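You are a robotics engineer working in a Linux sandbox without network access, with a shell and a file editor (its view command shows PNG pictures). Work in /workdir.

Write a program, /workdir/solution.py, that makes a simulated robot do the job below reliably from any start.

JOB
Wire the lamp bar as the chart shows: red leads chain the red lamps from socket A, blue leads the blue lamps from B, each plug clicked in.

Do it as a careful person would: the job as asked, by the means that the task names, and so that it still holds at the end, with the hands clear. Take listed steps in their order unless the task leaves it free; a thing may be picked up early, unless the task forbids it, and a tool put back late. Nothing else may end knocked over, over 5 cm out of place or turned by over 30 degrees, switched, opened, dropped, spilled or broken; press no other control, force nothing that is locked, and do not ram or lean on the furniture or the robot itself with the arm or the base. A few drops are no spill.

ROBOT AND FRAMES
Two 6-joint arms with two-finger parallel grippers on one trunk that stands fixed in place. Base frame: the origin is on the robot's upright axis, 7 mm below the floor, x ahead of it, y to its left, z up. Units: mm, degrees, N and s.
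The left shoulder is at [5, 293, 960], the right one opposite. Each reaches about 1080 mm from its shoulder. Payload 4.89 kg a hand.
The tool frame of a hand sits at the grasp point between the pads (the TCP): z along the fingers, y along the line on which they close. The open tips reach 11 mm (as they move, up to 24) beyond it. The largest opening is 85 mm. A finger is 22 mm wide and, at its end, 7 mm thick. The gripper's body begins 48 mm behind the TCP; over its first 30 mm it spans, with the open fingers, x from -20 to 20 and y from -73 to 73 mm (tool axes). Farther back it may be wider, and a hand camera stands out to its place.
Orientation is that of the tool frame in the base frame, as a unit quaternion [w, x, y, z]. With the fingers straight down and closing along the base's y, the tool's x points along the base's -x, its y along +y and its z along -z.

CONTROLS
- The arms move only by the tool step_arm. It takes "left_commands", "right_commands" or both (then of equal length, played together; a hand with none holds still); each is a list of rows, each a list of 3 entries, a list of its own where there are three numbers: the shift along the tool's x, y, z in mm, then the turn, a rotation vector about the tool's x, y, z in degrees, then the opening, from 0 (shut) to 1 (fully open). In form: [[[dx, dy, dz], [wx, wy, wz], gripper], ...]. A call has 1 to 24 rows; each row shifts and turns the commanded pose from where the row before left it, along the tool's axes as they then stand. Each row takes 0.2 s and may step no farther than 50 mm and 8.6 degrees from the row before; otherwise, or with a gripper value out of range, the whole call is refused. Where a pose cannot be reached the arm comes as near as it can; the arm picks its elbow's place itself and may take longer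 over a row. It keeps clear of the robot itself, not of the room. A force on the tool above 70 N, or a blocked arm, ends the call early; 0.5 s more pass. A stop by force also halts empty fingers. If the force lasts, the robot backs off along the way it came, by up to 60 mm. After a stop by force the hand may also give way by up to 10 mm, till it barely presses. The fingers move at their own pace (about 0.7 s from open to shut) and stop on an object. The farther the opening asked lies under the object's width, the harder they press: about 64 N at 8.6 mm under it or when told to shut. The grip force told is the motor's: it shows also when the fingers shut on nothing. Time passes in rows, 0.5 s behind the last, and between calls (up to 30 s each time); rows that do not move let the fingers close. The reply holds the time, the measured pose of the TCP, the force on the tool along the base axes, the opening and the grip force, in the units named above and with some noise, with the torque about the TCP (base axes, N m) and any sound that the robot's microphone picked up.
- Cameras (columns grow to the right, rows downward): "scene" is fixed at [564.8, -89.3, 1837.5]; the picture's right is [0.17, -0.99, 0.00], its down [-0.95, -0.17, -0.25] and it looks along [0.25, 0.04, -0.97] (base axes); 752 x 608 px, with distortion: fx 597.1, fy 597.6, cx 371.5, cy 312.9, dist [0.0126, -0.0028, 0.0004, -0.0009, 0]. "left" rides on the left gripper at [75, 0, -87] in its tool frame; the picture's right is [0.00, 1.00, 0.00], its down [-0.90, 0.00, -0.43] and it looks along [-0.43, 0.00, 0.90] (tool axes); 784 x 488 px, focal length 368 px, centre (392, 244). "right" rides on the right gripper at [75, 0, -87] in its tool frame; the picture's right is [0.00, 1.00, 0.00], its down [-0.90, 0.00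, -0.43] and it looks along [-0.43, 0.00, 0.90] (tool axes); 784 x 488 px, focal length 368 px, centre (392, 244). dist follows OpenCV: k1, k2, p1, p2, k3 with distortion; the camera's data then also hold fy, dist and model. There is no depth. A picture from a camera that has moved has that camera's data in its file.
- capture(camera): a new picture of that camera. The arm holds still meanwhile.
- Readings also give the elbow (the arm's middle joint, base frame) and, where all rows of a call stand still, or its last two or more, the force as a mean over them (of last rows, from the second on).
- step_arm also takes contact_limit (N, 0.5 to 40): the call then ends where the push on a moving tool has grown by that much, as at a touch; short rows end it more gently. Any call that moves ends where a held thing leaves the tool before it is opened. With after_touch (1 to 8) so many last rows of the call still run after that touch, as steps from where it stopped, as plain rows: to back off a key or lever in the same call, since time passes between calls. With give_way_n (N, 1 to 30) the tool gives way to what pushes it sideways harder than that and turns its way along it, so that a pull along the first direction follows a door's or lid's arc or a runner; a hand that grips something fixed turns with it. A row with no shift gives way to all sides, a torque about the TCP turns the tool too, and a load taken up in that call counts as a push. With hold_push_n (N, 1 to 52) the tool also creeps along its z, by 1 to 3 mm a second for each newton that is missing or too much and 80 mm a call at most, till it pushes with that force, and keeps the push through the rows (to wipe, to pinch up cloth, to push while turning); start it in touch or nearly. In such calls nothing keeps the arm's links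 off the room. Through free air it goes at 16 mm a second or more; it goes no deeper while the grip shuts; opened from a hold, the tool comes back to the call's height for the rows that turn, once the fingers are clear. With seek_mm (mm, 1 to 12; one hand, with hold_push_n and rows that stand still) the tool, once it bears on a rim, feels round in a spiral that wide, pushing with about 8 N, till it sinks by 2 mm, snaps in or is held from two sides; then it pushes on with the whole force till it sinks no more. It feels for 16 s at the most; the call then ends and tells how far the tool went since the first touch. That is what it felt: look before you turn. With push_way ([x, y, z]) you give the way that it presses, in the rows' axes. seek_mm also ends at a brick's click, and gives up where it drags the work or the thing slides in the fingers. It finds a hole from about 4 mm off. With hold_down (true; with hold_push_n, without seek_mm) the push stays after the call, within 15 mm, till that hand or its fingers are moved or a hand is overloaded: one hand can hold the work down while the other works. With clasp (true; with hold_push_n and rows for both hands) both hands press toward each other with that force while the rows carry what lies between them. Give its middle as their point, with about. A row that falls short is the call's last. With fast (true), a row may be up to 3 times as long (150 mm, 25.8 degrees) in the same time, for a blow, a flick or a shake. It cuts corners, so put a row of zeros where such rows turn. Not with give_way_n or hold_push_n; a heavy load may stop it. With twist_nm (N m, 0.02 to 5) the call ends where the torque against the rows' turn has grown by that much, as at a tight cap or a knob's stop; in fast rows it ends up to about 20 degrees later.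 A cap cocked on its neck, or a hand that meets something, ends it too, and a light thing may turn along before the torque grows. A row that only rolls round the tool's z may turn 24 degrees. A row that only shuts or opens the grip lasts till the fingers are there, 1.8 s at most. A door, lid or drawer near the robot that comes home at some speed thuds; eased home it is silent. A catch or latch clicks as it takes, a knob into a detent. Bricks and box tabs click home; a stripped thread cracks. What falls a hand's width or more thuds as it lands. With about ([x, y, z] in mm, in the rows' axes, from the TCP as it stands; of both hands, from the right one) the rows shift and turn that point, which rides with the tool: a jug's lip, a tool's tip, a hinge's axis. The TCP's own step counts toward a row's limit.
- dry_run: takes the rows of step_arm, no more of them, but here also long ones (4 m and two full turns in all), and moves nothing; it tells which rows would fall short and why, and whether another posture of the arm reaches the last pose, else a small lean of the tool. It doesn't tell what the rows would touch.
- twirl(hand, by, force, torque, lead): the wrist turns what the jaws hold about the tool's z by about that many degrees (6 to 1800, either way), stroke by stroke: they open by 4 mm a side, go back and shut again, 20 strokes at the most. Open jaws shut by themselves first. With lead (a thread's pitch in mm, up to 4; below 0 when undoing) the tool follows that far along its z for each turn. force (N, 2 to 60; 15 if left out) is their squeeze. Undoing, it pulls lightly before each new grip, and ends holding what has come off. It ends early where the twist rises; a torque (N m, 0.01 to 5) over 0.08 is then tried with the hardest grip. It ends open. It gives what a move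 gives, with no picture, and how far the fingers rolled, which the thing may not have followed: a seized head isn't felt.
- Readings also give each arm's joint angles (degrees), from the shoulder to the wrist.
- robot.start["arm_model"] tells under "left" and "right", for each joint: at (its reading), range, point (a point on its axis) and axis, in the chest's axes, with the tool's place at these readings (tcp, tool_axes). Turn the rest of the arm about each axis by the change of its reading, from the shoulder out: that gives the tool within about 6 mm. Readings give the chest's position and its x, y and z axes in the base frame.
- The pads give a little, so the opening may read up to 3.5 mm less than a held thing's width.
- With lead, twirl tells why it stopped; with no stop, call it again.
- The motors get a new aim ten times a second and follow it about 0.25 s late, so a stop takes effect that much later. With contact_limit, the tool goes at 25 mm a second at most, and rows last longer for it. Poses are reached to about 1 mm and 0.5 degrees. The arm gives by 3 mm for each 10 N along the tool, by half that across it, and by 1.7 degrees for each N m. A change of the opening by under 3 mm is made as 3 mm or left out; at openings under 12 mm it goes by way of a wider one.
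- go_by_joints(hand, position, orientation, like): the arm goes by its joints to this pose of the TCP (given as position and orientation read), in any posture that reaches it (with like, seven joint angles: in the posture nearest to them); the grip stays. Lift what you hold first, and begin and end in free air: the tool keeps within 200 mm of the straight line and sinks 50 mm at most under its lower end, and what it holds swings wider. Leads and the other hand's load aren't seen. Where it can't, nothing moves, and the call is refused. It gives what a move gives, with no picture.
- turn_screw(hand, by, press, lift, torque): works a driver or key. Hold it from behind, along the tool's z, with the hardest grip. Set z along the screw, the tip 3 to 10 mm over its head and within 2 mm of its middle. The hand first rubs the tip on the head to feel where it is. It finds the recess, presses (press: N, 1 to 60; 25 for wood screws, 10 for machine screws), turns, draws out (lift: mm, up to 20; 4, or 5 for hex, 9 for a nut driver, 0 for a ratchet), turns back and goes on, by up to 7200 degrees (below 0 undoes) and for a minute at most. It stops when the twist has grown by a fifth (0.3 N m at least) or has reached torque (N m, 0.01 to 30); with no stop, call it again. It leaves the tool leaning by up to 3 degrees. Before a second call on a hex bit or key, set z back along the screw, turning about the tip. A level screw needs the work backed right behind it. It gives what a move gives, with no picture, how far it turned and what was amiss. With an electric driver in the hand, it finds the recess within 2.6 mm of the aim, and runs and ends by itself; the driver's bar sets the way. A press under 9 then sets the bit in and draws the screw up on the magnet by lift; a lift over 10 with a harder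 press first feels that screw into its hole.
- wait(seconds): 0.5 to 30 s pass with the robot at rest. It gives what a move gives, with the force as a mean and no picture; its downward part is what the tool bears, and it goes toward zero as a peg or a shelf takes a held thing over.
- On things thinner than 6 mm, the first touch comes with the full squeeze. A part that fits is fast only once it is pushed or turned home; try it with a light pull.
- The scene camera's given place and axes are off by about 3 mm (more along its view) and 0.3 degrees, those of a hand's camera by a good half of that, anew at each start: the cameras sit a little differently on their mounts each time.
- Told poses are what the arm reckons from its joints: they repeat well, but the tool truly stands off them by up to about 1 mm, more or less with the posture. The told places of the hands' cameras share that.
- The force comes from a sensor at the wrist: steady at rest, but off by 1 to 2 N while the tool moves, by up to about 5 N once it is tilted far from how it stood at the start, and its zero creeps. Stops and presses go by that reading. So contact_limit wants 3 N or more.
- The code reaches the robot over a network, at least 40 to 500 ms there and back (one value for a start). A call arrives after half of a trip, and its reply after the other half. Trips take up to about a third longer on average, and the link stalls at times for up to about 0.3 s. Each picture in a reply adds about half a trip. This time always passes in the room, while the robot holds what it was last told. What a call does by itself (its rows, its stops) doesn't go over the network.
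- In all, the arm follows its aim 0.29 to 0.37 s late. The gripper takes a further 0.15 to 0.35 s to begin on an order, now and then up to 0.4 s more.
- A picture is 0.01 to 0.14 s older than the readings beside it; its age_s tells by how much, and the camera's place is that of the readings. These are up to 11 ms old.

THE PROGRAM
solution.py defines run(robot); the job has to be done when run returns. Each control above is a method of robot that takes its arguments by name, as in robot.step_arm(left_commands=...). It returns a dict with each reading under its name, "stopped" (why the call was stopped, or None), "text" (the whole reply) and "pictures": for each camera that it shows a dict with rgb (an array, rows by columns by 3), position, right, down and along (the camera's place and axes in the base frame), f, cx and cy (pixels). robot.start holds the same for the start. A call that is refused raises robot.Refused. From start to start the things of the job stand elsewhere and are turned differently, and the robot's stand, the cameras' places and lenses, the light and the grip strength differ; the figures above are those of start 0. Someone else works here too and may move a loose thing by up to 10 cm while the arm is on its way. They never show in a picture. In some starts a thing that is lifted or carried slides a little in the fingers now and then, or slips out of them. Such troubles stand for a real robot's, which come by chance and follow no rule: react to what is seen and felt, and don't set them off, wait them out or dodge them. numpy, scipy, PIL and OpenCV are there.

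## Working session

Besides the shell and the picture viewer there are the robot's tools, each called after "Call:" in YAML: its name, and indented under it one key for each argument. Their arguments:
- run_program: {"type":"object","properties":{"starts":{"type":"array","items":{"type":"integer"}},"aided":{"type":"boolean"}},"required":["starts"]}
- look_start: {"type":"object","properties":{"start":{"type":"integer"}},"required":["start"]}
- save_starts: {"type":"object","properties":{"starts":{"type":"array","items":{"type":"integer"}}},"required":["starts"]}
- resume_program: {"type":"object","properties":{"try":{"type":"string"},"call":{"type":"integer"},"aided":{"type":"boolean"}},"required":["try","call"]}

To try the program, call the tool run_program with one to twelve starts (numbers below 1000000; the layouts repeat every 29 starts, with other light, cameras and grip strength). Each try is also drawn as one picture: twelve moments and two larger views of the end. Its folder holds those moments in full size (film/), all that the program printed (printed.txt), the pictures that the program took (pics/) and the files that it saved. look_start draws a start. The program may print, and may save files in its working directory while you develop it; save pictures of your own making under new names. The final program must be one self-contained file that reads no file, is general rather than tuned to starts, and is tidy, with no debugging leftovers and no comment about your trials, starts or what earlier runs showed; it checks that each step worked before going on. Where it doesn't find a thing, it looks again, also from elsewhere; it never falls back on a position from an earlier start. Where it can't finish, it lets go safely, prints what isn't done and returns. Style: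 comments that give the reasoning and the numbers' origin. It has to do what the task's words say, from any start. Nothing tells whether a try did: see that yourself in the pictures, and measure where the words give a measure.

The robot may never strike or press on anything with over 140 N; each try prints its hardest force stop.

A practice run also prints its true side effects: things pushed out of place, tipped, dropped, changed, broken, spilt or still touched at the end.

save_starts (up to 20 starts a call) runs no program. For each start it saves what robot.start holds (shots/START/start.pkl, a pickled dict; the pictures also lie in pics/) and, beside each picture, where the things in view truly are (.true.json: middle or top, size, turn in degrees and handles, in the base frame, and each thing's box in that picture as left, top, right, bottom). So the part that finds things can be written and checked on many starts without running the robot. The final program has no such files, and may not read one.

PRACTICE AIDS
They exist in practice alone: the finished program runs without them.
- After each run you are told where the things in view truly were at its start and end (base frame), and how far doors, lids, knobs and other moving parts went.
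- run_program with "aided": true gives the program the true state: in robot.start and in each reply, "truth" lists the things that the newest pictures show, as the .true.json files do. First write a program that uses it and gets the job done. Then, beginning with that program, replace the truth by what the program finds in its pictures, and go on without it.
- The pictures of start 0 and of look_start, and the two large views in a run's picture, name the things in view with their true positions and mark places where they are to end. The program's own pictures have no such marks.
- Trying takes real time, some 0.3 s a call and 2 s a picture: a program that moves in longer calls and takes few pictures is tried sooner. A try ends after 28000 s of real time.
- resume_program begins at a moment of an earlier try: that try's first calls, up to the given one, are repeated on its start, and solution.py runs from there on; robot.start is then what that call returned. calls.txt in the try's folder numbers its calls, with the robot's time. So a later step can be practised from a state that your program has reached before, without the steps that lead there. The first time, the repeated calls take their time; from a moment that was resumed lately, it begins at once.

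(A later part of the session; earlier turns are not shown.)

View /workdir/v/a.png

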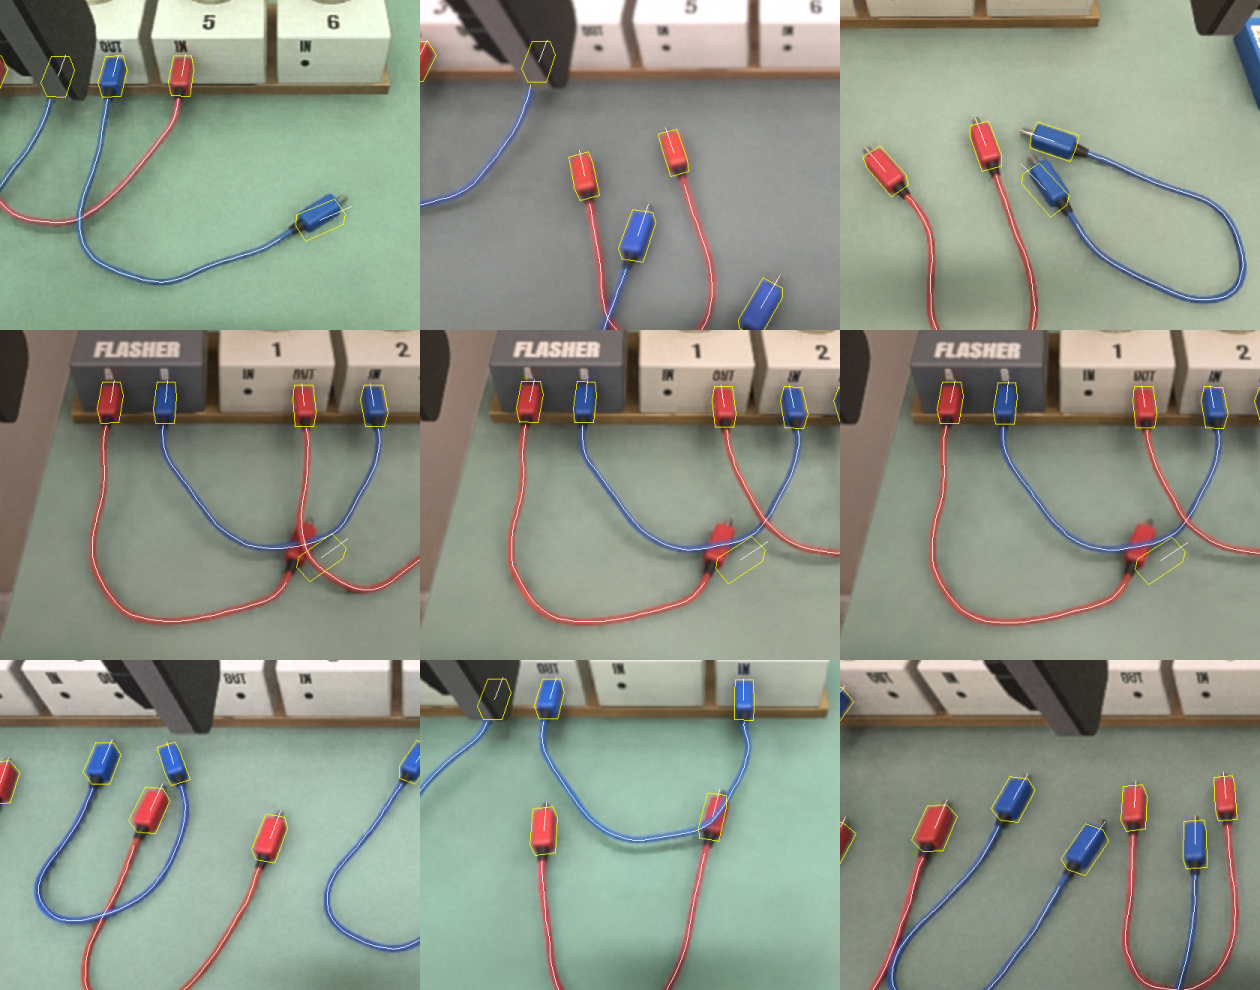

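```bash
cd /workdir; wc -l src/*.py dev/*.py; cat src/10_head.py src/20_view.py src/30_robot.py
```

```text
  135 src/10_head.py
   96 src/20_view.py
  147 src/30_robot.py
  209 src/40_bar.py
  327 src/50_leads.py
  358 src/60_plan.py
  266 src/70_work.py
   11 dev/a.py
   15 dev/b.py
   29 dev/base0.py
    4 dev/ed.py
   15 dev/inc.py
   60 dev/lib.py
   15 dev/mont.py
   12 dev/t_collect.py
    9 dev/t_probe.py
   16 dev/t_sock.py
   45 dev/tail.py
   29 dev/u.py
 1798 total
"""Wire the lamp bar: six leads, twelve barrel plugs, each pushed in till it clicks.

The bar is found by its bulbs, then exactly by its socket holes. From there on all
places are in the bar's frame: origin on the bench below socket A, x into the boxes,
y to the left, z up (mm, degrees). The work is a loop: survey the bench with both
hand cameras, rebuild every lead in 3D, make the one best move, and survey again.
So a lead that was moved, dragged along or dropped is simply found where it now is.
"""
import functools
import itertools
from collections import Counter
from dataclasses import dataclass, field

import cv2
import numpy as np
from scipy import ndimage
from scipy.optimize import least_squares
from scipy.spatial import cKDTree
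from scipy.spatial.transform import Rotation

HANDS = ("left", "right")
COLOURS = ("red", "blue")
X, Y, Z = np.eye(3)

# The chart on the wall; of each pair the left socket comes first.
CHART = {"red": [("A", "1 IN"), ("1 OUT", "3 IN"), ("3 OUT", "5 IN")],
         "blue": [("B", "2 IN"), ("2 OUT", "4 IN"), ("4 OUT", "6 IN")]}

# The bar's make, triangulated from close pictures: lamp boxes every 95 mm, the two
# sockets of a box 42 mm apart; lamps 5 and 6 end their chains and have no OUT.
LAMP_Y = -126.0 - 95.0 * np.arange(6)
SOCKET_Z = 36.0
SOCKET_Y = {"A": 0.0, "B": -42.0}
SOCKET_Y.update({f"{n + 1} IN": y + 21.0 for n, y in enumerate(LAMP_Y)})
SOCKET_Y.update({f"{n + 1} OUT": y - 21.0 for n, y in enumerate(LAMP_Y[:4])})
SOCKETS = {name: np.array([0.0, y, SOCKET_Z]) for name, y in SOCKET_Y.items()}
BULBS = np.array([[57.0, y, 122.0] for y in LAMP_Y])
BULB_RADIUS = 22.0
HOLE_RADIUS = 3.0
BENCH_COLOUR = np.array([0.89, 1.0, 0.89])

# A lead's make, from the same pictures. Along a plug's axis, from the middle of its
# square body: the pin ends at +24.5, the black boot at -25, where the cord begins.
BODY_HALF = np.array([15.0, 7.0, 7.0])
EDGE_RADIUS = 3.0
PIN_END = 24.5
BOOT_END = -25.0
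CORD_RADIUS = 2.0
CORD_LENGTH = 264.0
CORD_STEP = 6.0  # between the points of a traced cord


class Trouble(Exception):
    """A step did not work out; the caller decides how to go on."""


# ------------------------------------------------------------------ geometry

def unit(v):
    return v / np.maximum(np.linalg.norm(v, axis=-1, keepdims=True), 1e-9)


def turn(vector):
    """Rotation matrix of a rotation vector in degrees."""
    return cv2.Rodrigues(np.radians(np.asarray(vector, float)))[0]


def turn_vector(matrix):
    return Rotation.from_matrix(matrix).as_rotvec(degrees=True)


def attitude(yaw, pitch=0.0, roll=0.0):
    """Axes of a thing that heads along yaw, its nose raised by pitch."""
    return turn(yaw * Z) @ turn(-pitch * Y) @ turn(roll * X)


def hand_axes(yaw, lean=0.0, roll=0.0):
    """Tool axes with the fingers down, the camera behind and the wrist leaning back."""
    return attitude(yaw, lean, roll) @ np.diag([-1.0, 1.0, -1.0])


def heading(v):
    return np.degrees(np.arctan2(v[..., 1], v[..., 0]))


def slope(v):
    return np.degrees(np.arctan2(v[..., 2], np.hypot(v[..., 0], v[..., 1])))


def wrap(angle):
    return (angle + 180.0) % 360.0 - 180.0


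def soften(miss, scale):
    """Residuals whose square grows only linearly beyond scale, so outliers pull little."""
    return miss / (1 + (miss / scale) ** 2) ** 0.25


@dataclass(eq=False)
class Pose:
    """A frame: its origin p and its axes as the columns of R."""
    p: np.ndarray
    R: np.ndarray

    def __matmul__(self, other):
        return Pose(self.place(other.p), self.R @ other.R)

    def inverse(self):
        return Pose(-self.R.T @ self.p, self.R.T)

    def place(self, local):
        return np.asarray(local) @ self.R.T + self.p

    def local(self, points):
        return (np.asarray(points) - self.p) @ self.R

    def shifted(self, by):
        return Pose(self.p + by, self.R)

    def steps_to(self, goal, mm, degrees):
        """Evenly spaced poses up to the goal, no farther apart than mm and degrees."""
        spin = turn_vector(self.R.T @ goal.R)
        count = int(max(np.linalg.norm(goal.p - self.p) / mm, np.linalg.norm(spin) / degrees)) + 1
        return [Pose(self.p + (goal.p - self.p) * k / count, self.R @ turn(spin * k / count))
                for k in range(1, count + 1)]


def level_pose(values):
    """Pose from x, y, z and yaw."""
    return Pose(np.array(values[:3], float), attitude(values[3]))


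IDENTITY = Pose(np.zeros(3), np.eye(3))


# ------------------------------------------------------------------ pictures

def sample(image, uv):
    """Bilinear values of an image at the pixel places uv (any shape by 2)."""
    values = ndimage.map_coordinates(image, uv.reshape(-1, 2).T[::-1], order=1, mode="nearest")
    return values.reshape(uv.shape[:-1])


def signed_distance(mask):
    """Pixels to the mask's outline, positive inside."""
    mask = mask.astype(np.uint8)
    inside = cv2.distanceTransform(mask, cv2.DIST_L2, 5)
    outside = cv2.distanceTransform(1 - mask, cv2.DIST_L2, 5)
    signed = np.clip(np.where(mask > 0, inside - 0.5, 0.5 - outside), -200, 200)
    return cv2.GaussianBlur(signed, (0, 0), 0.6)


def colour_masks(rgb, cast, shaded=False):
    """Red and blue plastic, told by channel ratios, which shade hardly changes.

    With the camera's cast taken out, the red plastic reads about 0.42 and the blue 0.34,
    the bench -0.05, wood and flasher under 0.09. The limits lie near half way. In the
    deep shade between the fingers the blue falls to 0.11, against -0.03 for the pads.
    """
    even = cv2.GaussianBlur(rgb.astype(np.float32), (0, 0), 0.7) * np.float32(cast[1] / cast)
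    r, g, b = cv2.split(even)
    return {"red": (r - g) / (r + g + 20) > 0.17,
            "blue": (2 * b - r - g) / (2 * b + r + g + 40) > (0.07 if shaded else 0.14)}


class View:
    """One picture with its camera (axes: right, down, along), free of distortion."""

    def __init__(self, picture, cast=None, shaded=False):
        self.f = np.array([picture["f"], picture.get("fy", picture["f"])])
        self.centre = np.array([picture["cx"], picture["cy"]])
        self.rgb = np.asarray(picture["rgb"], np.uint8)
        if picture.get("dist") is not None:
            matrix = np.array([[self.f[0], 0, self.centre[0]],
                               [0, self.f[1], self.centre[1]], [0, 0, 1]])
            self.rgb = cv2.undistort(self.rgb, matrix, np.asarray(picture["dist"], float))
        axes = np.column_stack([picture[key] for key in ("right", "down", "along")])
        self.camera = self.told = Pose(np.asarray(picture["position"], float), axes)
        self.bright = self.rgb.max(axis=2).astype(np.float32)
        if cast is None:
            cast = np.median(self.rgb[::8, ::8], axis=(0, 1)) + 1.0  # the room is mostly grey
        self.masks = colour_masks(self.rgb, cast, shaded)
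        self.hidden = np.ones(self.bright.shape, bool)
        self.hidden[2:-2, 2:-2] = False
        self.distances = {}

    def project(self, points, camera=None):
        """Pixel places of the points, and the mm that a pixel spans at each."""
        local = (camera or self.camera).local(points)
        depth = np.maximum(local[..., 2:], 1.0)
        return self.centre + self.f * local[..., :2] / depth, depth[..., 0] / self.f[0]

    def rays(self, uv):
        flat = (np.asarray(uv) - self.centre) / self.f
        return unit(np.concatenate([flat, np.ones_like(flat[..., :1])], axis=-1) @ self.camera.R.T)

    def at_height(self, uv, z):
        rays = self.rays(uv)
        return self.camera.p + rays * (z - self.camera.p[2]) / np.minimum(rays[..., 2:], -1e-3)

    def sees(self, points):
        return sample(self.hidden.view(np.uint8), self.project(points)[0]) == 0

    def hide_fingers(self, tool, opening):
        cover = np.zeros(self.hidden.shape, np.uint8)
        for low, high in finger_boxes(opening):
            corners = np.array(list(itertools.product(*zip(low - 1.0, high + 1.0))))
            outline = cv2.convexHull(self.project(tool.place(corners))[0].round().astype(np.int32))
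            cv2.fillConvexPoly(cover, outline, 1)
        self.hidden |= cover > 0

    def distance(self, colour):
        """Signed pixel distances to one colour; for None, to all that could cover a lead."""
        if colour not in self.distances:
            mask = (self.masks[colour] & ~self.hidden if colour
                    else self.masks["red"] | self.masks["blue"] | self.hidden)
            self.distances[colour] = signed_distance(mask)
        return self.distances[colour]

    def inside(self, colour, points):
        """How deep (mm) the points show inside that colour: surely, and possibly covered."""
        uv, scale = self.project(points)
        beyond = 50.0 * np.any((uv < 0) | (uv >= self.hidden.shape[::-1]), axis=-1)
        return (sample(self.distance(colour), uv) * scale - beyond,
                sample(self.distance(None), uv) * scale + beyond)

    def plastic_brightness(self, colour):
        shades = self.bright[self.masks[colour]]
        return np.median(shades) if len(shades) else 150.0


# ------------------------------------------------------------------ the robot

OPEN = 85.0
TOUCH = 5.0  # N; just above what the wrist sensor is off by while it moves
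TUG = 10.0  # N; a cord that pulls this hard is caught, long before it could tear
# The hand camera in the tool frame, as given: it looks 25.5 degrees toward the fingers.
CAMERA_AT = np.array([75.0, 0.0, -87.0])
CAMERA_TILT = 25.5
# The hand's outline as boxes (low and high corner, tool frame), measured in pictures
# that one hand took of the other: palm, wrist, the block on its far side, the camera.
HAND_BOXES = np.array([[[-20, -45, -100], [20, 45, -48]], [[-38, -42, -250], [38, 42, -95]],
                       [[-55, -19, -122], [-30, 19, -81]], [[38, -20, -125], [97, 20, -81]]], float)


def finger_boxes(opening):
    """Tips, pads, pad roots, knuckles and links as boxes, each for both fingers."""
    # Half width, thickness and the span along z, with the fingers shut.
    parts = [(11, 7, 18, 24), (11, 12.5, -13, 18), (13, 19, -20, -13), (14, 34, -36, -20),
             (19, 58, -80, -36)]
    rise = 13.0 * (opening / OPEN) ** 2.5  # the fingers swing back by 13 mm as they open
    boxes = []
    for half, thick, top, end in parts:
        for inner in (opening / 2, -opening / 2 - thick):
            boxes.append([[-half, inner, top - rise], [half, inner + thick, end - rise]])
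    return np.array(boxes)


class Rig:
    """Both arms and their cameras, spoken to in poses of the work frame."""

    def __init__(self, robot):
        self.robot = robot
        self.reading = dict(robot.start)
        self.frame = IDENTITY
        self.mount = {hand: IDENTITY for hand in HANDS}
        self.cast = dict.fromkeys(HANDS)
        self.opening = {hand: min(self.width(hand), OPEN) for hand in HANDS}
        self.wary = False

    def measured(self, hand):
        w, x, y, z = self.reading[hand + "_orientation"]
        return Pose(np.array(self.reading[hand + "_position"], float),
                    Rotation.from_quat([x, y, z, w]).as_matrix())

    def pose(self, hand):
        return self.frame.inverse() @ self.measured(hand)

    def width(self, hand):
        return self.reading[hand + "_gripper_width"]

    def force(self, hand):
        return np.array(self.reading[hand + "_contact_force"]) @ self.frame.R

    def play(self, tracks, **options):
        """One step_arm call that steps from pose to pose of each track; returns its reply."""
        for hand, track in tracks.items():
            options[hand + "_commands"] = [
                [a.local(b.p).tolist(), turn_vector(a.R.T @ b.R).tolist(), self.opening[hand] / OPEN]
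                for a, b in zip(track, track[1:])]
        try:
            reply = self.robot.step_arm(**options)
        except self.robot.Refused as refusal:
            raise Trouble(f"a move was refused: {refusal}") from refusal
        self.reading.update(reply)
        return reply

    def move(self, routes, stride=40.0, rest=0, limit=None):
        """Take each hand through its list of poses; returns why it stopped, or None.

        With a limit (N) the move is slow and ends at a touch. Once a free move has met
        something, all moves get one for as long as the rig is wary.
        """
        tracks = {}
        for hand, route in routes.items():
            tracks[hand] = [self.pose(hand)]
            for goal in route:
                tracks[hand] += tracks[hand][-1].steps_to(goal, stride, 8.0)
        rows = max(map(len, tracks.values())) - 1 + rest
        tracks = {hand: track + track[-1:] * (rows + 1 - len(track)) for hand, track in tracks.items()}
        options = {"contact_limit": limit or TUG} if limit or self.wary else {}
        for first in range(0, rows, 24):
            part = {hand: track[first:first + 25] for hand, track in tracks.items()}
            stopped = self.play(part, **options)["stopped"]
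            if stopped:
                self.wary |= not options
                return stopped
        return None

    def travel(self, routes, **options):
        """A move that has to arrive."""
        stopped = self.move(routes, **options)
        if stopped:
            raise Trouble(stopped)
        for hand, route in routes.items():
            if np.linalg.norm(self.pose(hand).p - route[-1].p) > 8.0:
                raise Trouble(f"the {hand} hand fell short of its goal")

    def grip(self, hand, opening):
        self.opening[hand] = opening
        self.play({hand: [IDENTITY] * 2})

    def capture(self, camera):
        """A picture with its camera as told, in the base frame."""
        view = View(self.robot.capture(camera=camera)["pictures"][camera])
        if camera in HANDS:
            view.hide_fingers(self.measured(camera), self.width(camera))
        return view

    def look(self, hand, holding=False):
        """A hand's picture with its camera corrected and in the work frame."""
        view = View(self.robot.capture(camera=hand)["pictures"][hand], self.cast[hand], holding)
        view.camera = self.frame.inverse() @ view.camera @ self.mount[hand]
        if not holding:
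            view.hide_fingers(self.pose(hand), self.width(hand))
        return view

    def stretch(self, hand, pose):
        """Shoulder-to-wrist distance that a pose needs, as a share of the straight arm."""
        model = self.robot.start["arm_model"][hand]
        base, _, _, elbow, wrist, knee, flange = np.array(model["point"])
        tool = self.frame @ pose
        # The last two axes cross at a point that stands off the arm's upright plane.
        drop = abs((flange - knee) @ np.array(model["axis"][6]))
        tool_length = np.linalg.norm(np.array(model["tcp"]) - flange) + drop
        neck = abs((flange - knee) @ np.array(model["axis"][5]))
        offset = (knee - base) @ np.array(model["axis"][1])
        cross = tool.p - tool_length * tool.R[:, 2] - base - self.robot.start["chest position"]
        swing = np.arctan2(cross[1], cross[0]) - np.arcsin(offset / np.hypot(*cross[:2]))
        # The last joint turns 175 degrees either way from the arm's plane.
        if abs(heading(-pose.R[:, 0]) + heading(self.frame.R[:, 0]) - np.degrees(swing)) > 160:
            return np.inf
        normal = np.array([-np.sin(swing), np.cos(swing), 0.0])
        reach = cross - offset * normal - neck * unit(np.cross(tool.R[:, 2], normal))
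        return np.linalg.norm(reach) / (np.linalg.norm(elbow - base) + np.linalg.norm(wrist - elbow))

    def viewpoint(self, hand, eye, target):
        """The tool pose with the camera at eye, looking at target; farther back if out of reach."""
        for back in np.arange(0, 200, 15.0):
            sight = np.subtract(target, eye) + back * X
            from_down = np.degrees(np.arctan2(np.hypot(*sight[:2]), -sight[2]))
            axes = hand_axes(heading(sight), from_down - CAMERA_TILT)
            pose = Pose(target - sight - axes @ CAMERA_AT, axes)
            if self.stretch(hand, pose) < 0.96:
                break
        return pose
```

```bash
cd /workdir; cat src/40_bar.py
```

```text
# ------------------------------------------------------------------ finding the bar

def round_blobs(view):
    """Round red or blue patches as rows of u, v, radius and colour number."""
    found = []
    for number, colour in enumerate(COLOURS):
        mask = cv2.morphologyEx(view.masks[colour].astype(np.uint8), cv2.MORPH_OPEN, np.ones((3, 3)))
        for outline in cv2.findContours(mask, cv2.RETR_EXTERNAL, cv2.CHAIN_APPROX_NONE)[0]:
            centre, radius = cv2.minEnclosingCircle(outline)
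            if radius > 6 and cv2.contourArea(outline) > 0.55 * np.pi * radius ** 2:
                found.append([*centre, radius, number])
    return np.array(found).reshape(-1, 4)


def match_bulbs(bar, views, blobs):
    """The (view, bulb number, pixel) sightings that agree with this pose of the bar."""
    sightings = []
    for view, seen in zip(views, blobs):
        places, scales = view.project(bar.place(BULBS))
        for number, (uv, scale) in enumerate(zip(places, scales)):
            fits = ((seen[:, 3] == number % 2)
                    & (np.linalg.norm(seen[:, :2] - uv, axis=1) * scale < 20.0)
                    & (abs(seen[:, 2] * scale / BULB_RADIUS - 1.1) < 0.3))
            sightings += [(view, number, blob[:2]) for blob in seen[fits][:1]]
    return sightings


def bar_from_bulbs(views):
    """Rough pose of the bar, or None. Any two bulbs of one picture fix a level row.

    The discs on the chart are too large for their spacing and disagree between views.
    """
    blobs = [round_blobs(view) for view in views]
    best, guess = [], None
    for view, seen in zip(views, blobs):
        for one, other in itertools.permutations(seen, 2):
            a, b = view.at_height([one[:2], other[:2]], view.camera.p[2] - 1.0) - view.camera.p
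            if a[1] <= b[1]:
                continue  # the sockets face the robot, so the numbers rise to the right
            for i, j in itertools.combinations(range(6), 2):
                if (i % 2, j % 2) != (one[3], other[3]):
                    continue
                bulb = view.camera.p + a * (LAMP_Y[i] - LAMP_Y[j]) / np.linalg.norm(a - b)
                yaw = heading(a - b) - 90.0
                values = np.append(bulb - attitude(yaw) @ BULBS[i], yaw)
                sightings = match_bulbs(level_pose(values), views, blobs)
                if len(sightings) > len(best):
                    best, guess = sightings, values
    # With fewer than five of the bulbs the row could be miscounted by two.
    if len({number for _, number, _ in best}) < 5 or len(best) < 8:
        return None

    def misses(values):
        bar = level_pose(values)
        return np.concatenate([view.project(bar.place(BULBS[n]))[0] - uv for view, n, uv in best])

    return level_pose(least_squares(misses, guess, loss="soft_l1").x)


def find_holes(view, bar):
    """Pixel places of the socket holes in a close picture, by socket name.

    The boxes' faces are redrawn head-on, where every hole is the same dark disc in a
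    lighter ring. One shift for the whole row keeps the lettering from being taken.
    """
    step, reach = 0.5, 20.0
    ticks = np.arange(-reach, reach + step, step)
    across, up = np.meshgrid(ticks, ticks)
    sheet = np.stack([0 * up, across, up], axis=-1)
    radius = np.hypot(across, up)
    middle = np.ix_(abs(ticks) < 7, abs(ticks) < 7)
    disc = (radius < HOLE_RADIUS - 1.2)[middle].astype(np.uint8)
    ring = (abs(radius - HOLE_RADIUS - 2.5) < 0.5)[middle].astype(np.uint8)
    patches, scores = {}, {}
    for name, socket in SOCKETS.items():
        points = bar.place(socket + sheet)
        uv, scale = view.project(points)
        if scale.mean() < 0.9:  # farther off, a hole is under 7 pixels wide
            patch = sample(view.bright, uv)
            around = cv2.erode(patch * view.sees(points), ring)
            patches[name] = patch
            scores[name] = np.clip((around - cv2.dilate(patch, disc)) / (around + 15), 0, 1)
    if not scores:
        return {}
    total = sum(cv2.dilate(score, disc) for score in scores.values()) * (radius < reach - 5)
    shift = sheet.reshape(-1, 3)[total.argmax()]
    holes = {}
    for name, score in scores.items():
        score = score * (np.linalg.norm(sheet - shift, axis=-1) < 5.0)
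        if score.max() > 0.2:
            near = np.linalg.norm(sheet - sheet.reshape(-1, 3)[score.argmax()], axis=-1) < 5.0
            shades = patches[name][near]
            dark, light = np.percentile(shades, [10, 70])
            weights = np.clip((0.3 * dark + 0.7 * light - shades) / (0.4 * (light - dark)), 0, 1)
            centre = np.average(sheet[near], axis=0, weights=weights)
            holes[name] = view.project(bar.place(SOCKETS[name] + centre))[0]
    return holes


def find_pad_edges(views, tool, opening):
    """Where the open pads' outlines show, as (point, outward pixel direction, pixel).

    They stand still in one hand's pictures, so the mean picture blurs only the ground.
    The tool pose belongs to the last view.
    """
    view = views[-1]
    mean = np.mean([v.bright for v in views], axis=0)
    tip = finger_boxes(opening)[0, 1, 2]
    offsets = np.arange(-20, 20, 0.25)
    edges = []
    for y in (-opening / 2, opening / 2):
        pad = view.project(tool.place([0, y, tip - 15]))[0]
        for ends in ([[-11, y, tip - 30], [-11, y, tip - 6]], [[-6, y, tip], [6, y, tip]]):
            line = tool.place(np.linspace(*ends, 21))
            uv = view.project(line)[0]
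            out = unit((uv[-1] - uv[0])[::-1] * [1, -1])
            out *= np.sign(out @ (uv[10] - pad))
            profile = sample(mean, uv[:, None] + offsets[:, None] * out).mean(axis=0)
            rise = ndimage.gaussian_filter1d(profile, 3, order=1)
            # The pad's own faces also make steps; its outline is the outermost strong one.
            steps = (rise == ndimage.maximum_filter1d(rise, 17)) & (rise >= 0.6 * rise.max())
            if steps.any():
                edges.append((line[10], out, uv[10] + offsets[steps][-1] * out))
    return edges


def fit_bar(rough, holes, edges):
    """The bar's pose, each camera's seat on its mount, and the holes' median miss (pixels).

    The near pad edges fix a camera's shift and the far holes its turn.
    """
    def unpack(values):
        seats = values[4:].reshape(2, 6)
        return level_pose(values), {h: Pose(s[:3], turn(s[3:])) for h, s in zip(HANDS, seats)}

    def misses(values):
        bar, mount = unpack(values)
        at_holes = [view.project(bar.place(SOCKETS[name]), view.told @ mount[hand])[0] - uv
                    for hand, view, name, uv in holes]
        at_edges = [out @ (view.project(point, view.told @ mount[hand])[0] - uv)
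                    for hand, view, point, out, uv in edges]
        # The mounts are said to be off by about 1.7 mm and 0.17 degrees; that much
        # is weighed like the half pixel to which a hole is found.
        seats = 0.5 * values[4:] / np.tile(np.repeat([1.7, 0.17], 3), 2)
        return np.concatenate([soften(np.ravel(at_holes), 1.5), soften(np.array(at_edges), 1.5), seats])

    fit = least_squares(misses, np.concatenate([rough.p, [heading(rough.R[:, 0])], np.zeros(12)]))
    return *unpack(fit.x), np.median(abs(fit.fun[:2 * len(holes)]))


def colour_cast(views, bar):
    """How a camera shows grey, judged by the pale green bench in front of the bar."""
    ground = bar.place(list(itertools.product(range(-180, -30, 10), range(-600, 0, 10), [0])))
    shades = []
    for view in views:
        u, v = view.project(ground[view.sees(ground)])[0].astype(int).T
        shades.append(view.rgb[v, u] + 1.0)
    shades = np.vstack(shades)
    return np.median(shades / shades[:, 1:2], axis=0) / BENCH_COLOUR


def find_rough_bar(rig):
    views = [View(picture) for picture in rig.robot.start["pictures"].values()]
    # Further looks draw the hands back and apart, which frees the scene camera's
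    # sight too, and sweep their cameras over the room ahead.
    for yaw in (0, 40, -40):
        bar = bar_from_bulbs(views)
        if bar:
            return bar
        rig.travel({hand: [Pose(np.array([430.0, y, 1180.0]), hand_axes(yaw, 20))]
                    for hand, y in zip(HANDS, (220.0, -260.0))}, rest=1)
        views += [rig.capture(camera) for camera in ("scene", *HANDS)]
    bar = bar_from_bulbs(views)
    if not bar:
        raise Trouble("the lamp bar was not found")
    return bar


def locate_bar(rig):
    """Set the rig's work frame on the bar and calibrate both hand cameras against it."""
    bar = find_rough_bar(rig)
    views = {hand: [] for hand in HANDS}
    # The first look is from high up, which is safe while the bar is only roughly known.
    for eyes in ([(-150, 0, 290), (-200, 110, 190), (-170, 0, 150), (-200, -110, 190)],
                 [(-220, -50, 220), (-190, 50, 160)]):
        rig.frame = bar
        for eye in eyes:
            rig.travel({hand: [rig.viewpoint(hand, eye + y * Y, SOCKETS["A"] + y * Y)]
                        for hand, y in zip(HANDS, (-100.0, -470.0))}, rest=1)
            for hand in HANDS:
                views[hand].append(rig.capture(hand))
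        edges = [(hand, views[hand][-1], *edge) for hand in HANDS
                 for edge in find_pad_edges(views[hand], rig.measured(hand), rig.width(hand))]
        miss = np.inf
        for _ in range(2):  # the second pass finds the holes that the rough pose missed
            holes = []
            for hand in HANDS:
                for view in views[hand]:
                    view.camera = view.told @ rig.mount[hand]
                    holes += [(hand, view, *hole) for hole in find_holes(view, bar).items()]
            if len(holes) >= 8:
                bar, rig.mount, miss = fit_bar(bar, holes, edges)
        if miss < 0.8 and all(sum(hole[0] == hand for hole in holes) >= 10 for hand in HANDS):
            rig.frame = bar
            rig.cast = {hand: colour_cast(views[hand], bar) for hand in HANDS}
            return
    raise Trouble("the sockets were not found")
```

```bash
cd /workdir; cat src/50_leads.py
```

```text
# ------------------------------------------------------------------ finding the leads

@dataclass(eq=False)
class Plug:
    """A plug as seen: its pose (x toward the pin) and its cord, from the boot on."""
    colour: str
    pose: Pose
    flaw: float = 0.0
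    cord: np.ndarray = None
    mate: "Plug" = field(default=None, repr=False)
    socket: str = None  # the one it sits in
    goal: str = None  # the one it belongs in
    seen: bool = True  # else only its cord tells where it is
    traced: bool = False  # its cord was followed all the way to its mate
    alt = 999  #DBG


def body_edges():
    """Points on the axes of the body's twelve rounded edges, and the two faces at each."""
    core = BODY_HALF - EDGE_RADIUS
    points, faces = [], []
    for along, a, b, spots in ((X, Y, Z, (-0.9, -0.3, 0.3, 0.9)), (Y, Z, X, (-0.8, 0, 0.8)),
                               (Z, X, Y, (-0.8, 0.8))):
        for i, j, t in itertools.product((-1, 1), (-1, 1), spots):
            points.append((i * a + j * b + t * along) * core)
            faces.append([i * a, j * b])
    return np.array(points), np.array(faces)


EDGE_POINTS, EDGE_FACES = body_edges()


def outline_misses(view, colour, guess):
    """A function that tells by how many mm a plug near the guess misses its outline."""
    sight = unit(guess.local(view.camera.p) - EDGE_POINTS)
    facing = np.einsum("nij,nj->ni", EDGE_FACES, sight)
    on_outline = facing[:, 0] * facing[:, 1] < 0
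    # Sight lines that pass through the boot or the pin show no colour.
    free = np.ones(len(sight), bool)
    for along, radius in ((-16, 4.5), (-20, 3.7), (-24, 3), (17, 2.8), (22, 2.8)):
        to_part = along * X - EDGE_POINTS
        free &= ((np.linalg.norm(np.cross(to_part, sight), axis=1) > radius + EDGE_RADIUS)
                 | (np.sum(to_part * sight, axis=1) < 0))
    # The cord's colour begins at the boot's end, a good lever for the heading. A ball
    # of the cord's radius just fits it that far back, which depends on the slant.
    slant = np.arccos(-unit(guess.local(view.camera.p) - BOOT_END * X)[0])
    start = BOOT_END - CORD_RADIUS * np.tan(min(slant, 2.2) / 2)
    points = np.vstack([EDGE_POINTS[free], (start + 1.5) * X, (start - 2) * X])
    depth = np.append(np.full(free.sum(), EDGE_RADIUS), [CORD_RADIUS - 1.5, CORD_RADIUS])
    on_outline = np.append(on_outline[free], [True, False])

    def misses(pose):
        surely, possibly = view.inside(colour, pose.place(points))
        # Too deep inside may only mean that a like-coloured thing lies behind.
        return (soften(np.minimum(possibly - depth, 0), 1.0)
                + 0.9 * np.tanh(np.maximum(surely - depth, 0) / 0.9) * on_outline)

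    return misses


def fit_plug(views, colour, guess, slack):
    """Refine a plug's pose; also returns the mean miss in mm.

    slack is how far it may be from the guess: three shifts and three turns, in its axes.
    That much is weighed like the 0.3 mm to which an outline is found.
    """
    def moved(values):
        return guess @ Pose(values[:3], turn(values[3:]))

    def misses(values):
        pose = moved(values)
        return np.concatenate([outline(pose) for outline in outlines] + [0.3 * values / slack])

    # Gauss-Newton with slopes over half a mm or two degrees, well above the pixel grain.
    probes = np.diag([0.5, 0.5, 0.5, 2.0, 2.0, 2.0])
    values = np.zeros(6)
    for _ in range(8):
        outlines = [outline_misses(view, colour, moved(values)) for view in views]
        now = misses(values)
        slopes = np.column_stack([(misses(values + d / 2) - misses(values - d / 2)) / d.sum()
                                  for d in probes])
        step = np.linalg.lstsq(slopes, -now, rcond=None)[0]
        step = min((step * share for share in (0, 0.5, 1, 2)),
                   key=lambda trial: np.sum(misses(values + trial) ** 2))
        values += step
        if np.all(abs(step) < 0.2 * np.diag(probes)):
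            break
    return moved(values), np.mean(abs(misses(values)[:-6]))


def colour_gap(views, colour, points, radius):
    """How badly balls of that radius and colour disagree with the views (0: not at all)."""
    total, weight = 0.0, 0.0
    for view in views:
        surely, possibly = view.inside(colour, points)
        total = (total + np.clip(radius - possibly, 0, 4) ** 2
                 + 0.15 * np.clip(radius - surely, 0, 4) * view.sees(points))
        weight = weight + np.clip(surely + 1, 0, 1)
    # A place counts as coloured only where at least two views show it so.
    return total / np.maximum(weight, 2) + 1.5 * np.maximum(2 - weight, 0)


def thick_spots(views, colour):
    """Places in space where that colour is too thick to be a cord."""
    heights = np.arange(-150.0, 75.0, 2.0)[:, None, None]
    spots = []
    for view in views:
        depth = view.distance(colour)
        peaks = (depth > 2.5) & (depth == cv2.dilate(depth, np.ones((7, 7))))
        uv = np.argwhere(peaks)[:, ::-1]
        uv = uv[view.inside(colour, view.at_height(uv, 7.0))[0] > 4.2]
        lines = view.at_height(uv, heights)
        gaps = colour_gap(views, colour, lines, 6.5) + 0.002 * abs(lines[..., 2] - 7)
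        best = gaps.argmin(axis=0), np.arange(len(uv))
        spots += [(gap, p) for gap, p in zip(gaps[best], lines[best]) if gap < 4 and p[0] < 0]
    kept = []
    for _, p in sorted(spots, key=lambda spot: spot[0]):
        if all(np.linalg.norm(p - other) > 10 for other in kept):
            kept.append(p)
    return kept


def tail_flaw(views, colour, centres, axes):
    """How unlike a plug's rear end it looks there: a dark boot, then a cord."""
    boots = centres - 21 * axes
    shades = [np.where(view.sees(boots), sample(view.bright, view.project(boots)[0])
                       / view.plastic_brightness(colour), 1.0) for view in views]
    # The body hides the boot from some sides, so the two darkest views decide.
    shade = np.sort(shades, axis=0)[:2].mean(axis=0)
    cord = colour_gap(views, colour, centres - 30 * axes, 1.0)
    return 8 * np.clip(shade - 0.45, 0, 0.5) + 0.3 * np.minimum(cord, 10)


def settled(pose):
    """The pose without its roll, which the jaws undo; exactly flat if it is nearly so."""
    yaw, pitch = heading(pose.R[:, 0]), slope(pose.R[:, 0])
    if abs(pitch) < 4 and abs(pose.p[2] - BODY_HALF[2]) < 2:
        return Pose(np.append(pose.p[:2], BODY_HALF[2]), attitude(yaw))
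    return Pose(pose.p, attitude(yaw, pitch))


def socket_of(pose):
    """The socket that the pin of a plug so placed is in, if any."""
    tip = pose.place(PIN_END * X)
    for name, socket in SOCKETS.items():
        if tip[0] > 1.5 and np.linalg.norm((tip - socket)[1:]) < 6:
            return name
    return None


def find_plugs(views, colour):
    """The plugs of one colour, best first, and all its thick spots."""
    angles = list(itertools.product(range(0, 360, 12), (0, -25, 25, -50, 50, -75)))
    attitudes = np.array([attitude(*pair) for pair in angles])
    axes = attitudes[:, :, 0]
    spots = thick_spots(views, colour)
    candidates = []
    for spot in spots:
        if any(plug.flaw < 1 and np.all(abs(plug.pose.local(spot)) < BODY_HALF) for plug in candidates):
            continue
        seeing = sorted((view for view in views if view.sees(spot)),
                        key=lambda view: np.linalg.norm(view.camera.p - spot))[:5]
        if len(seeing) < 2:
            continue
        centres = spot + np.arange(-9, 10, 3.0)[:, None, None] * axes
        flaws = (tail_flaw(seeing, colour, centres, axes) + 0.5 * abs(axes[:, 2])
                 + sum(0.3 * colour_gap(seeing, colour, centres + s * axes, 6.0) for s in (-8, 9)))
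        shift, way = np.unravel_index(flaws.argmin(), flaws.shape)
        if flaws[shift, way] < 6:
            guess = Pose(centres[shift, way], attitudes[way])
            pose, miss = fit_plug(seeing, colour, guess, (6, 6, 6, 6, 8, 15))
            flaw = 3 * miss + 0.5 * tail_flaw(seeing, colour, pose.p, pose.R[:, 0])
            candidates.append(Plug(colour, settled(pose), flaw, socket=socket_of(pose)))
    plugs = []
    spine = np.linspace(-9, 9, 7)[:, None] * X
    for plug in sorted(candidates, key=lambda plug: plug.flaw):
        apart = all(nearest(plug.pose.place(spine), other.pose.place(spine)) > 9 for other in plugs)
        if plug.flaw < 3.5 and apart:
            plugs.append(plug)
    return plugs[:8], spots


def nearest(points, others):
    return np.linalg.norm(points[:, None] - others, axis=-1).min()


def trace_cord(views, plug, others):
    """Follow a cord from its boot by a beam search through space.

    Returns {plug reached: (cost, path)} and the best path as far as it is well seen.
    """
    step, beam = CORD_STEP, 160
    # Bends per step, sideways and up: 28 degrees in 6 mm is a radius of 12 mm.
    bends = np.radians(list(itertools.product((0, -6, 6, -15, 15, -28, 28), (0, -10, 10)))
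                       + [(0, -24), (0, 24)])
    paths = plug.pose.place(BOOT_END * X)[None, None]
    ways, costs = -plug.pose.R[None, :, 0], np.zeros(1)
    reached, seen = {}, paths[0]
    for count in range(1, int(1.2 * CORD_LENGTH / step)):
        side = unit(np.cross(Z, ways) + 1e-6 * Y)
        ways = unit(ways[:, None] + np.tan(bends[:, :1]) * side[:, None]
                    + np.tan(bends[:, 1:]) * np.cross(ways, side)[:, None])
        ends = paths[:, None, -1] + step * ways
        gaps = np.minimum(colour_gap(views, plug.colour, ends, 0.75 * CORD_RADIUS), 10)
        totals = (costs[:, None] + gaps + 4 * np.sum(bends ** 2, axis=1)).ravel()
        ends, ways = ends.reshape(-1, 3), ways.reshape(-1, 3)
        # One path for each small cell of place and heading, so that at a crossing both
        # branches stay in the beam and the cord's length decides between them.
        order = np.argsort(totals)
        cells = np.round(np.hstack([ends / [2.0, 2.0, 3.0], ways * 5]))[order] @ 61.0 ** np.arange(6)
        keep = order[np.sort(np.unique(cells, return_index=True)[1])][:beam]
        paths = np.concatenate([paths[keep // len(bends)], ends[keep, None]], axis=1)
        if totals[keep[0]] < min(costs[0] + 2.5, 5 + 1.5 * count) and count * step < CORD_LENGTH:
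            seen = paths[0]
        ways, costs = ways[keep], totals[keep]
        for other in others:
            boot = other.pose.place(BOOT_END * X)
            rest = np.linalg.norm(boot - paths[:, -1], axis=1)
            aside = np.linalg.norm(other.pose.local(paths[:, -1])[:, 1:] * [1, 0.5], axis=1)
            total = (costs + 0.3 * aside ** 2 + 10 * (1 - ways @ other.pose.R[:, 0])
                     + ((count * step + rest - CORD_LENGTH) / 7) ** 2 + 1e3 * (rest > 11))
            if total.min() < reached.get(other, [150])[0]:
                reached[other] = total.min(), np.vstack([paths[total.argmin()], boot])
    return reached, seen


def best_pairing(plugs, links):
    """The cheapest (cost, pairs) over the links; a plug left single costs more than any link."""
    if len(plugs) < 2:
        return 80.0 * len(plugs), []
    first, rest = plugs[0], plugs[1:]
    cost, pairs = best_pairing(rest, links)
    options = [(cost + 80.0, pairs)]
    for other in rest:
        if (first, other) in links:
            cost, pairs = best_pairing([plug for plug in rest if plug is not other], links)
            options.append((cost + links[first, other][0], pairs + [(first, other)]))
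    return min(options, key=lambda option: option[0])


def complete_leads(singles, lacking):
    """Make the lacking leads from plugs whose cords run out of sight; returns all their plugs."""
    if lacking == 0:
        return []
    if lacking == 1 and len(singles) == 2:  # these two can only belong together
        a, b = singles
        half = int(CORD_LENGTH / CORD_STEP / 2)
        a.cord = np.vstack([a.cord[:half], b.cord[:half][::-1]])
        a.mate, b.mate, b.cord = b, a, a.cord[::-1]
    elif len(singles) <= lacking:
        # A cord seen for most of its length ends at a covered plug.
        for plug in [plug for plug in singles if len(plug.cord) * CORD_STEP > 0.7 * CORD_LENGTH]:
            axes = attitude(heading(plug.cord[-1] - plug.cord[-5]))
            unseen = CORD_LENGTH - CORD_STEP * (len(plug.cord) - 1)
            place = (plug.cord[-1] + (unseen - BOOT_END) * axes[:, 0]) * [1, 1, 0] + BODY_HALF[2] * Z
            plug.mate = Plug(plug.colour, Pose(place, axes), cord=plug.cord[::-1], mate=plug, seen=False)
            singles = singles + [plug.mate]
    return singles


def find_leads(views, colour):
    """The plugs of one colour with their cords and mates, and other things of that colour."""
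    plugs, spots = find_plugs(views, colour)
    links = {}
    for plug in plugs:
        reached, plug.cord = trace_cord(views, plug, [other for other in plugs if other is not plug])
        for other, (cost, path) in reached.items():
            # Real plugs have flaws below 1.2; corners of other things come near 2.
            cost += 50 * sum(max(end.flaw - 1.2, 0) for end in (plug, other))
            if cost < links.get((plug, other), [np.inf])[0]:
                links[plug, other], links[other, plug] = (cost, path), (cost, path[::-1])
    # There are three leads of a colour; whatever else looked like one is another thing.
    pairs = sorted(best_pairing(plugs, links)[1], key=lambda pair: links[pair][0])[:len(CHART[colour])]
    for a, b in pairs:
        a.mate, a.cord, b.mate, b.cord = b, links[a, b][1], a, links[b, a][1]
        a.traced = b.traced = True
        a.link = b.link = links[a, b][0]  #DBG
    for a in plugs: a.alt = min([c[0] for (p, q), c in links.items() if p is a and q is not a.mate] + [999])  #DBG
    singles = [plug for plug in plugs if not plug.mate and plug.flaw < 1.4 and len(plug.cord) > 5]
    plugs = [plug for plug in plugs if plug.mate] + complete_leads(singles, len(CHART[colour]) - len(pairs))
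    return plugs, [p for p in spots if all(np.linalg.norm(p - plug.pose.p) > 25 for plug in plugs)]


# Camera places for a survey, as x, y from the middle of a hand's half of the bench, z,
# and the x that it looks at. The first round covers the bench; the others add sight
# lines from low in front (past the bench's edge), from steep above and from wide.
SURVEY_MIDDLE = {"left": -50.0, "right": -520.0}
SURVEY_ROUNDS = [[(-150, -120, 340, -45), (-330, -40, 330, -90), (-230, 40, 360, -160),
                  (-150, 120, 340, -45)],
                 [(-400, 90, 270, -190), (-120, 0, 290, -30), (-400, -110, 270, -190)],
                 [(-260, -170, 400, -150), (-260, 190, 400, -150)]]


@dataclass
class Scene:
    plugs: list
    strays: list

    @property
    def leads(self):
        return [(a, b) for a, b in itertools.combinations(self.plugs, 2) if a.mate is b]

    @property
    def complete(self):
        return sum(plug.traced for plug in self.plugs) == len(SOCKETS)


def read_scene(views):
    red, blue = (find_leads(views, colour) for colour in COLOURS)
    return Scene(red[0] + blue[0], red[1] + blue[1])


def survey(rig):
    """Look over the bench, from more places if need be, till all six leads are traced."""
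    rig.opening = dict.fromkeys(HANDS, OPEN)
    views, scenes = [], []
    for stations in SURVEY_ROUNDS:
        for x, y, z, ahead in stations:
            rig.travel({hand: [rig.viewpoint(hand, (x, y + middle, z), (ahead, y + middle, 0))]
                        for hand, middle in SURVEY_MIDDLE.items()}, rest=1)
            views += [rig.look(hand) for hand in HANDS]
        scenes.append(read_scene(views))
        if scenes[-1].complete:
            return scenes[-1]
    return max(scenes, key=lambda scene: sum(plug.seen + plug.traced for plug in scene.plugs))
```

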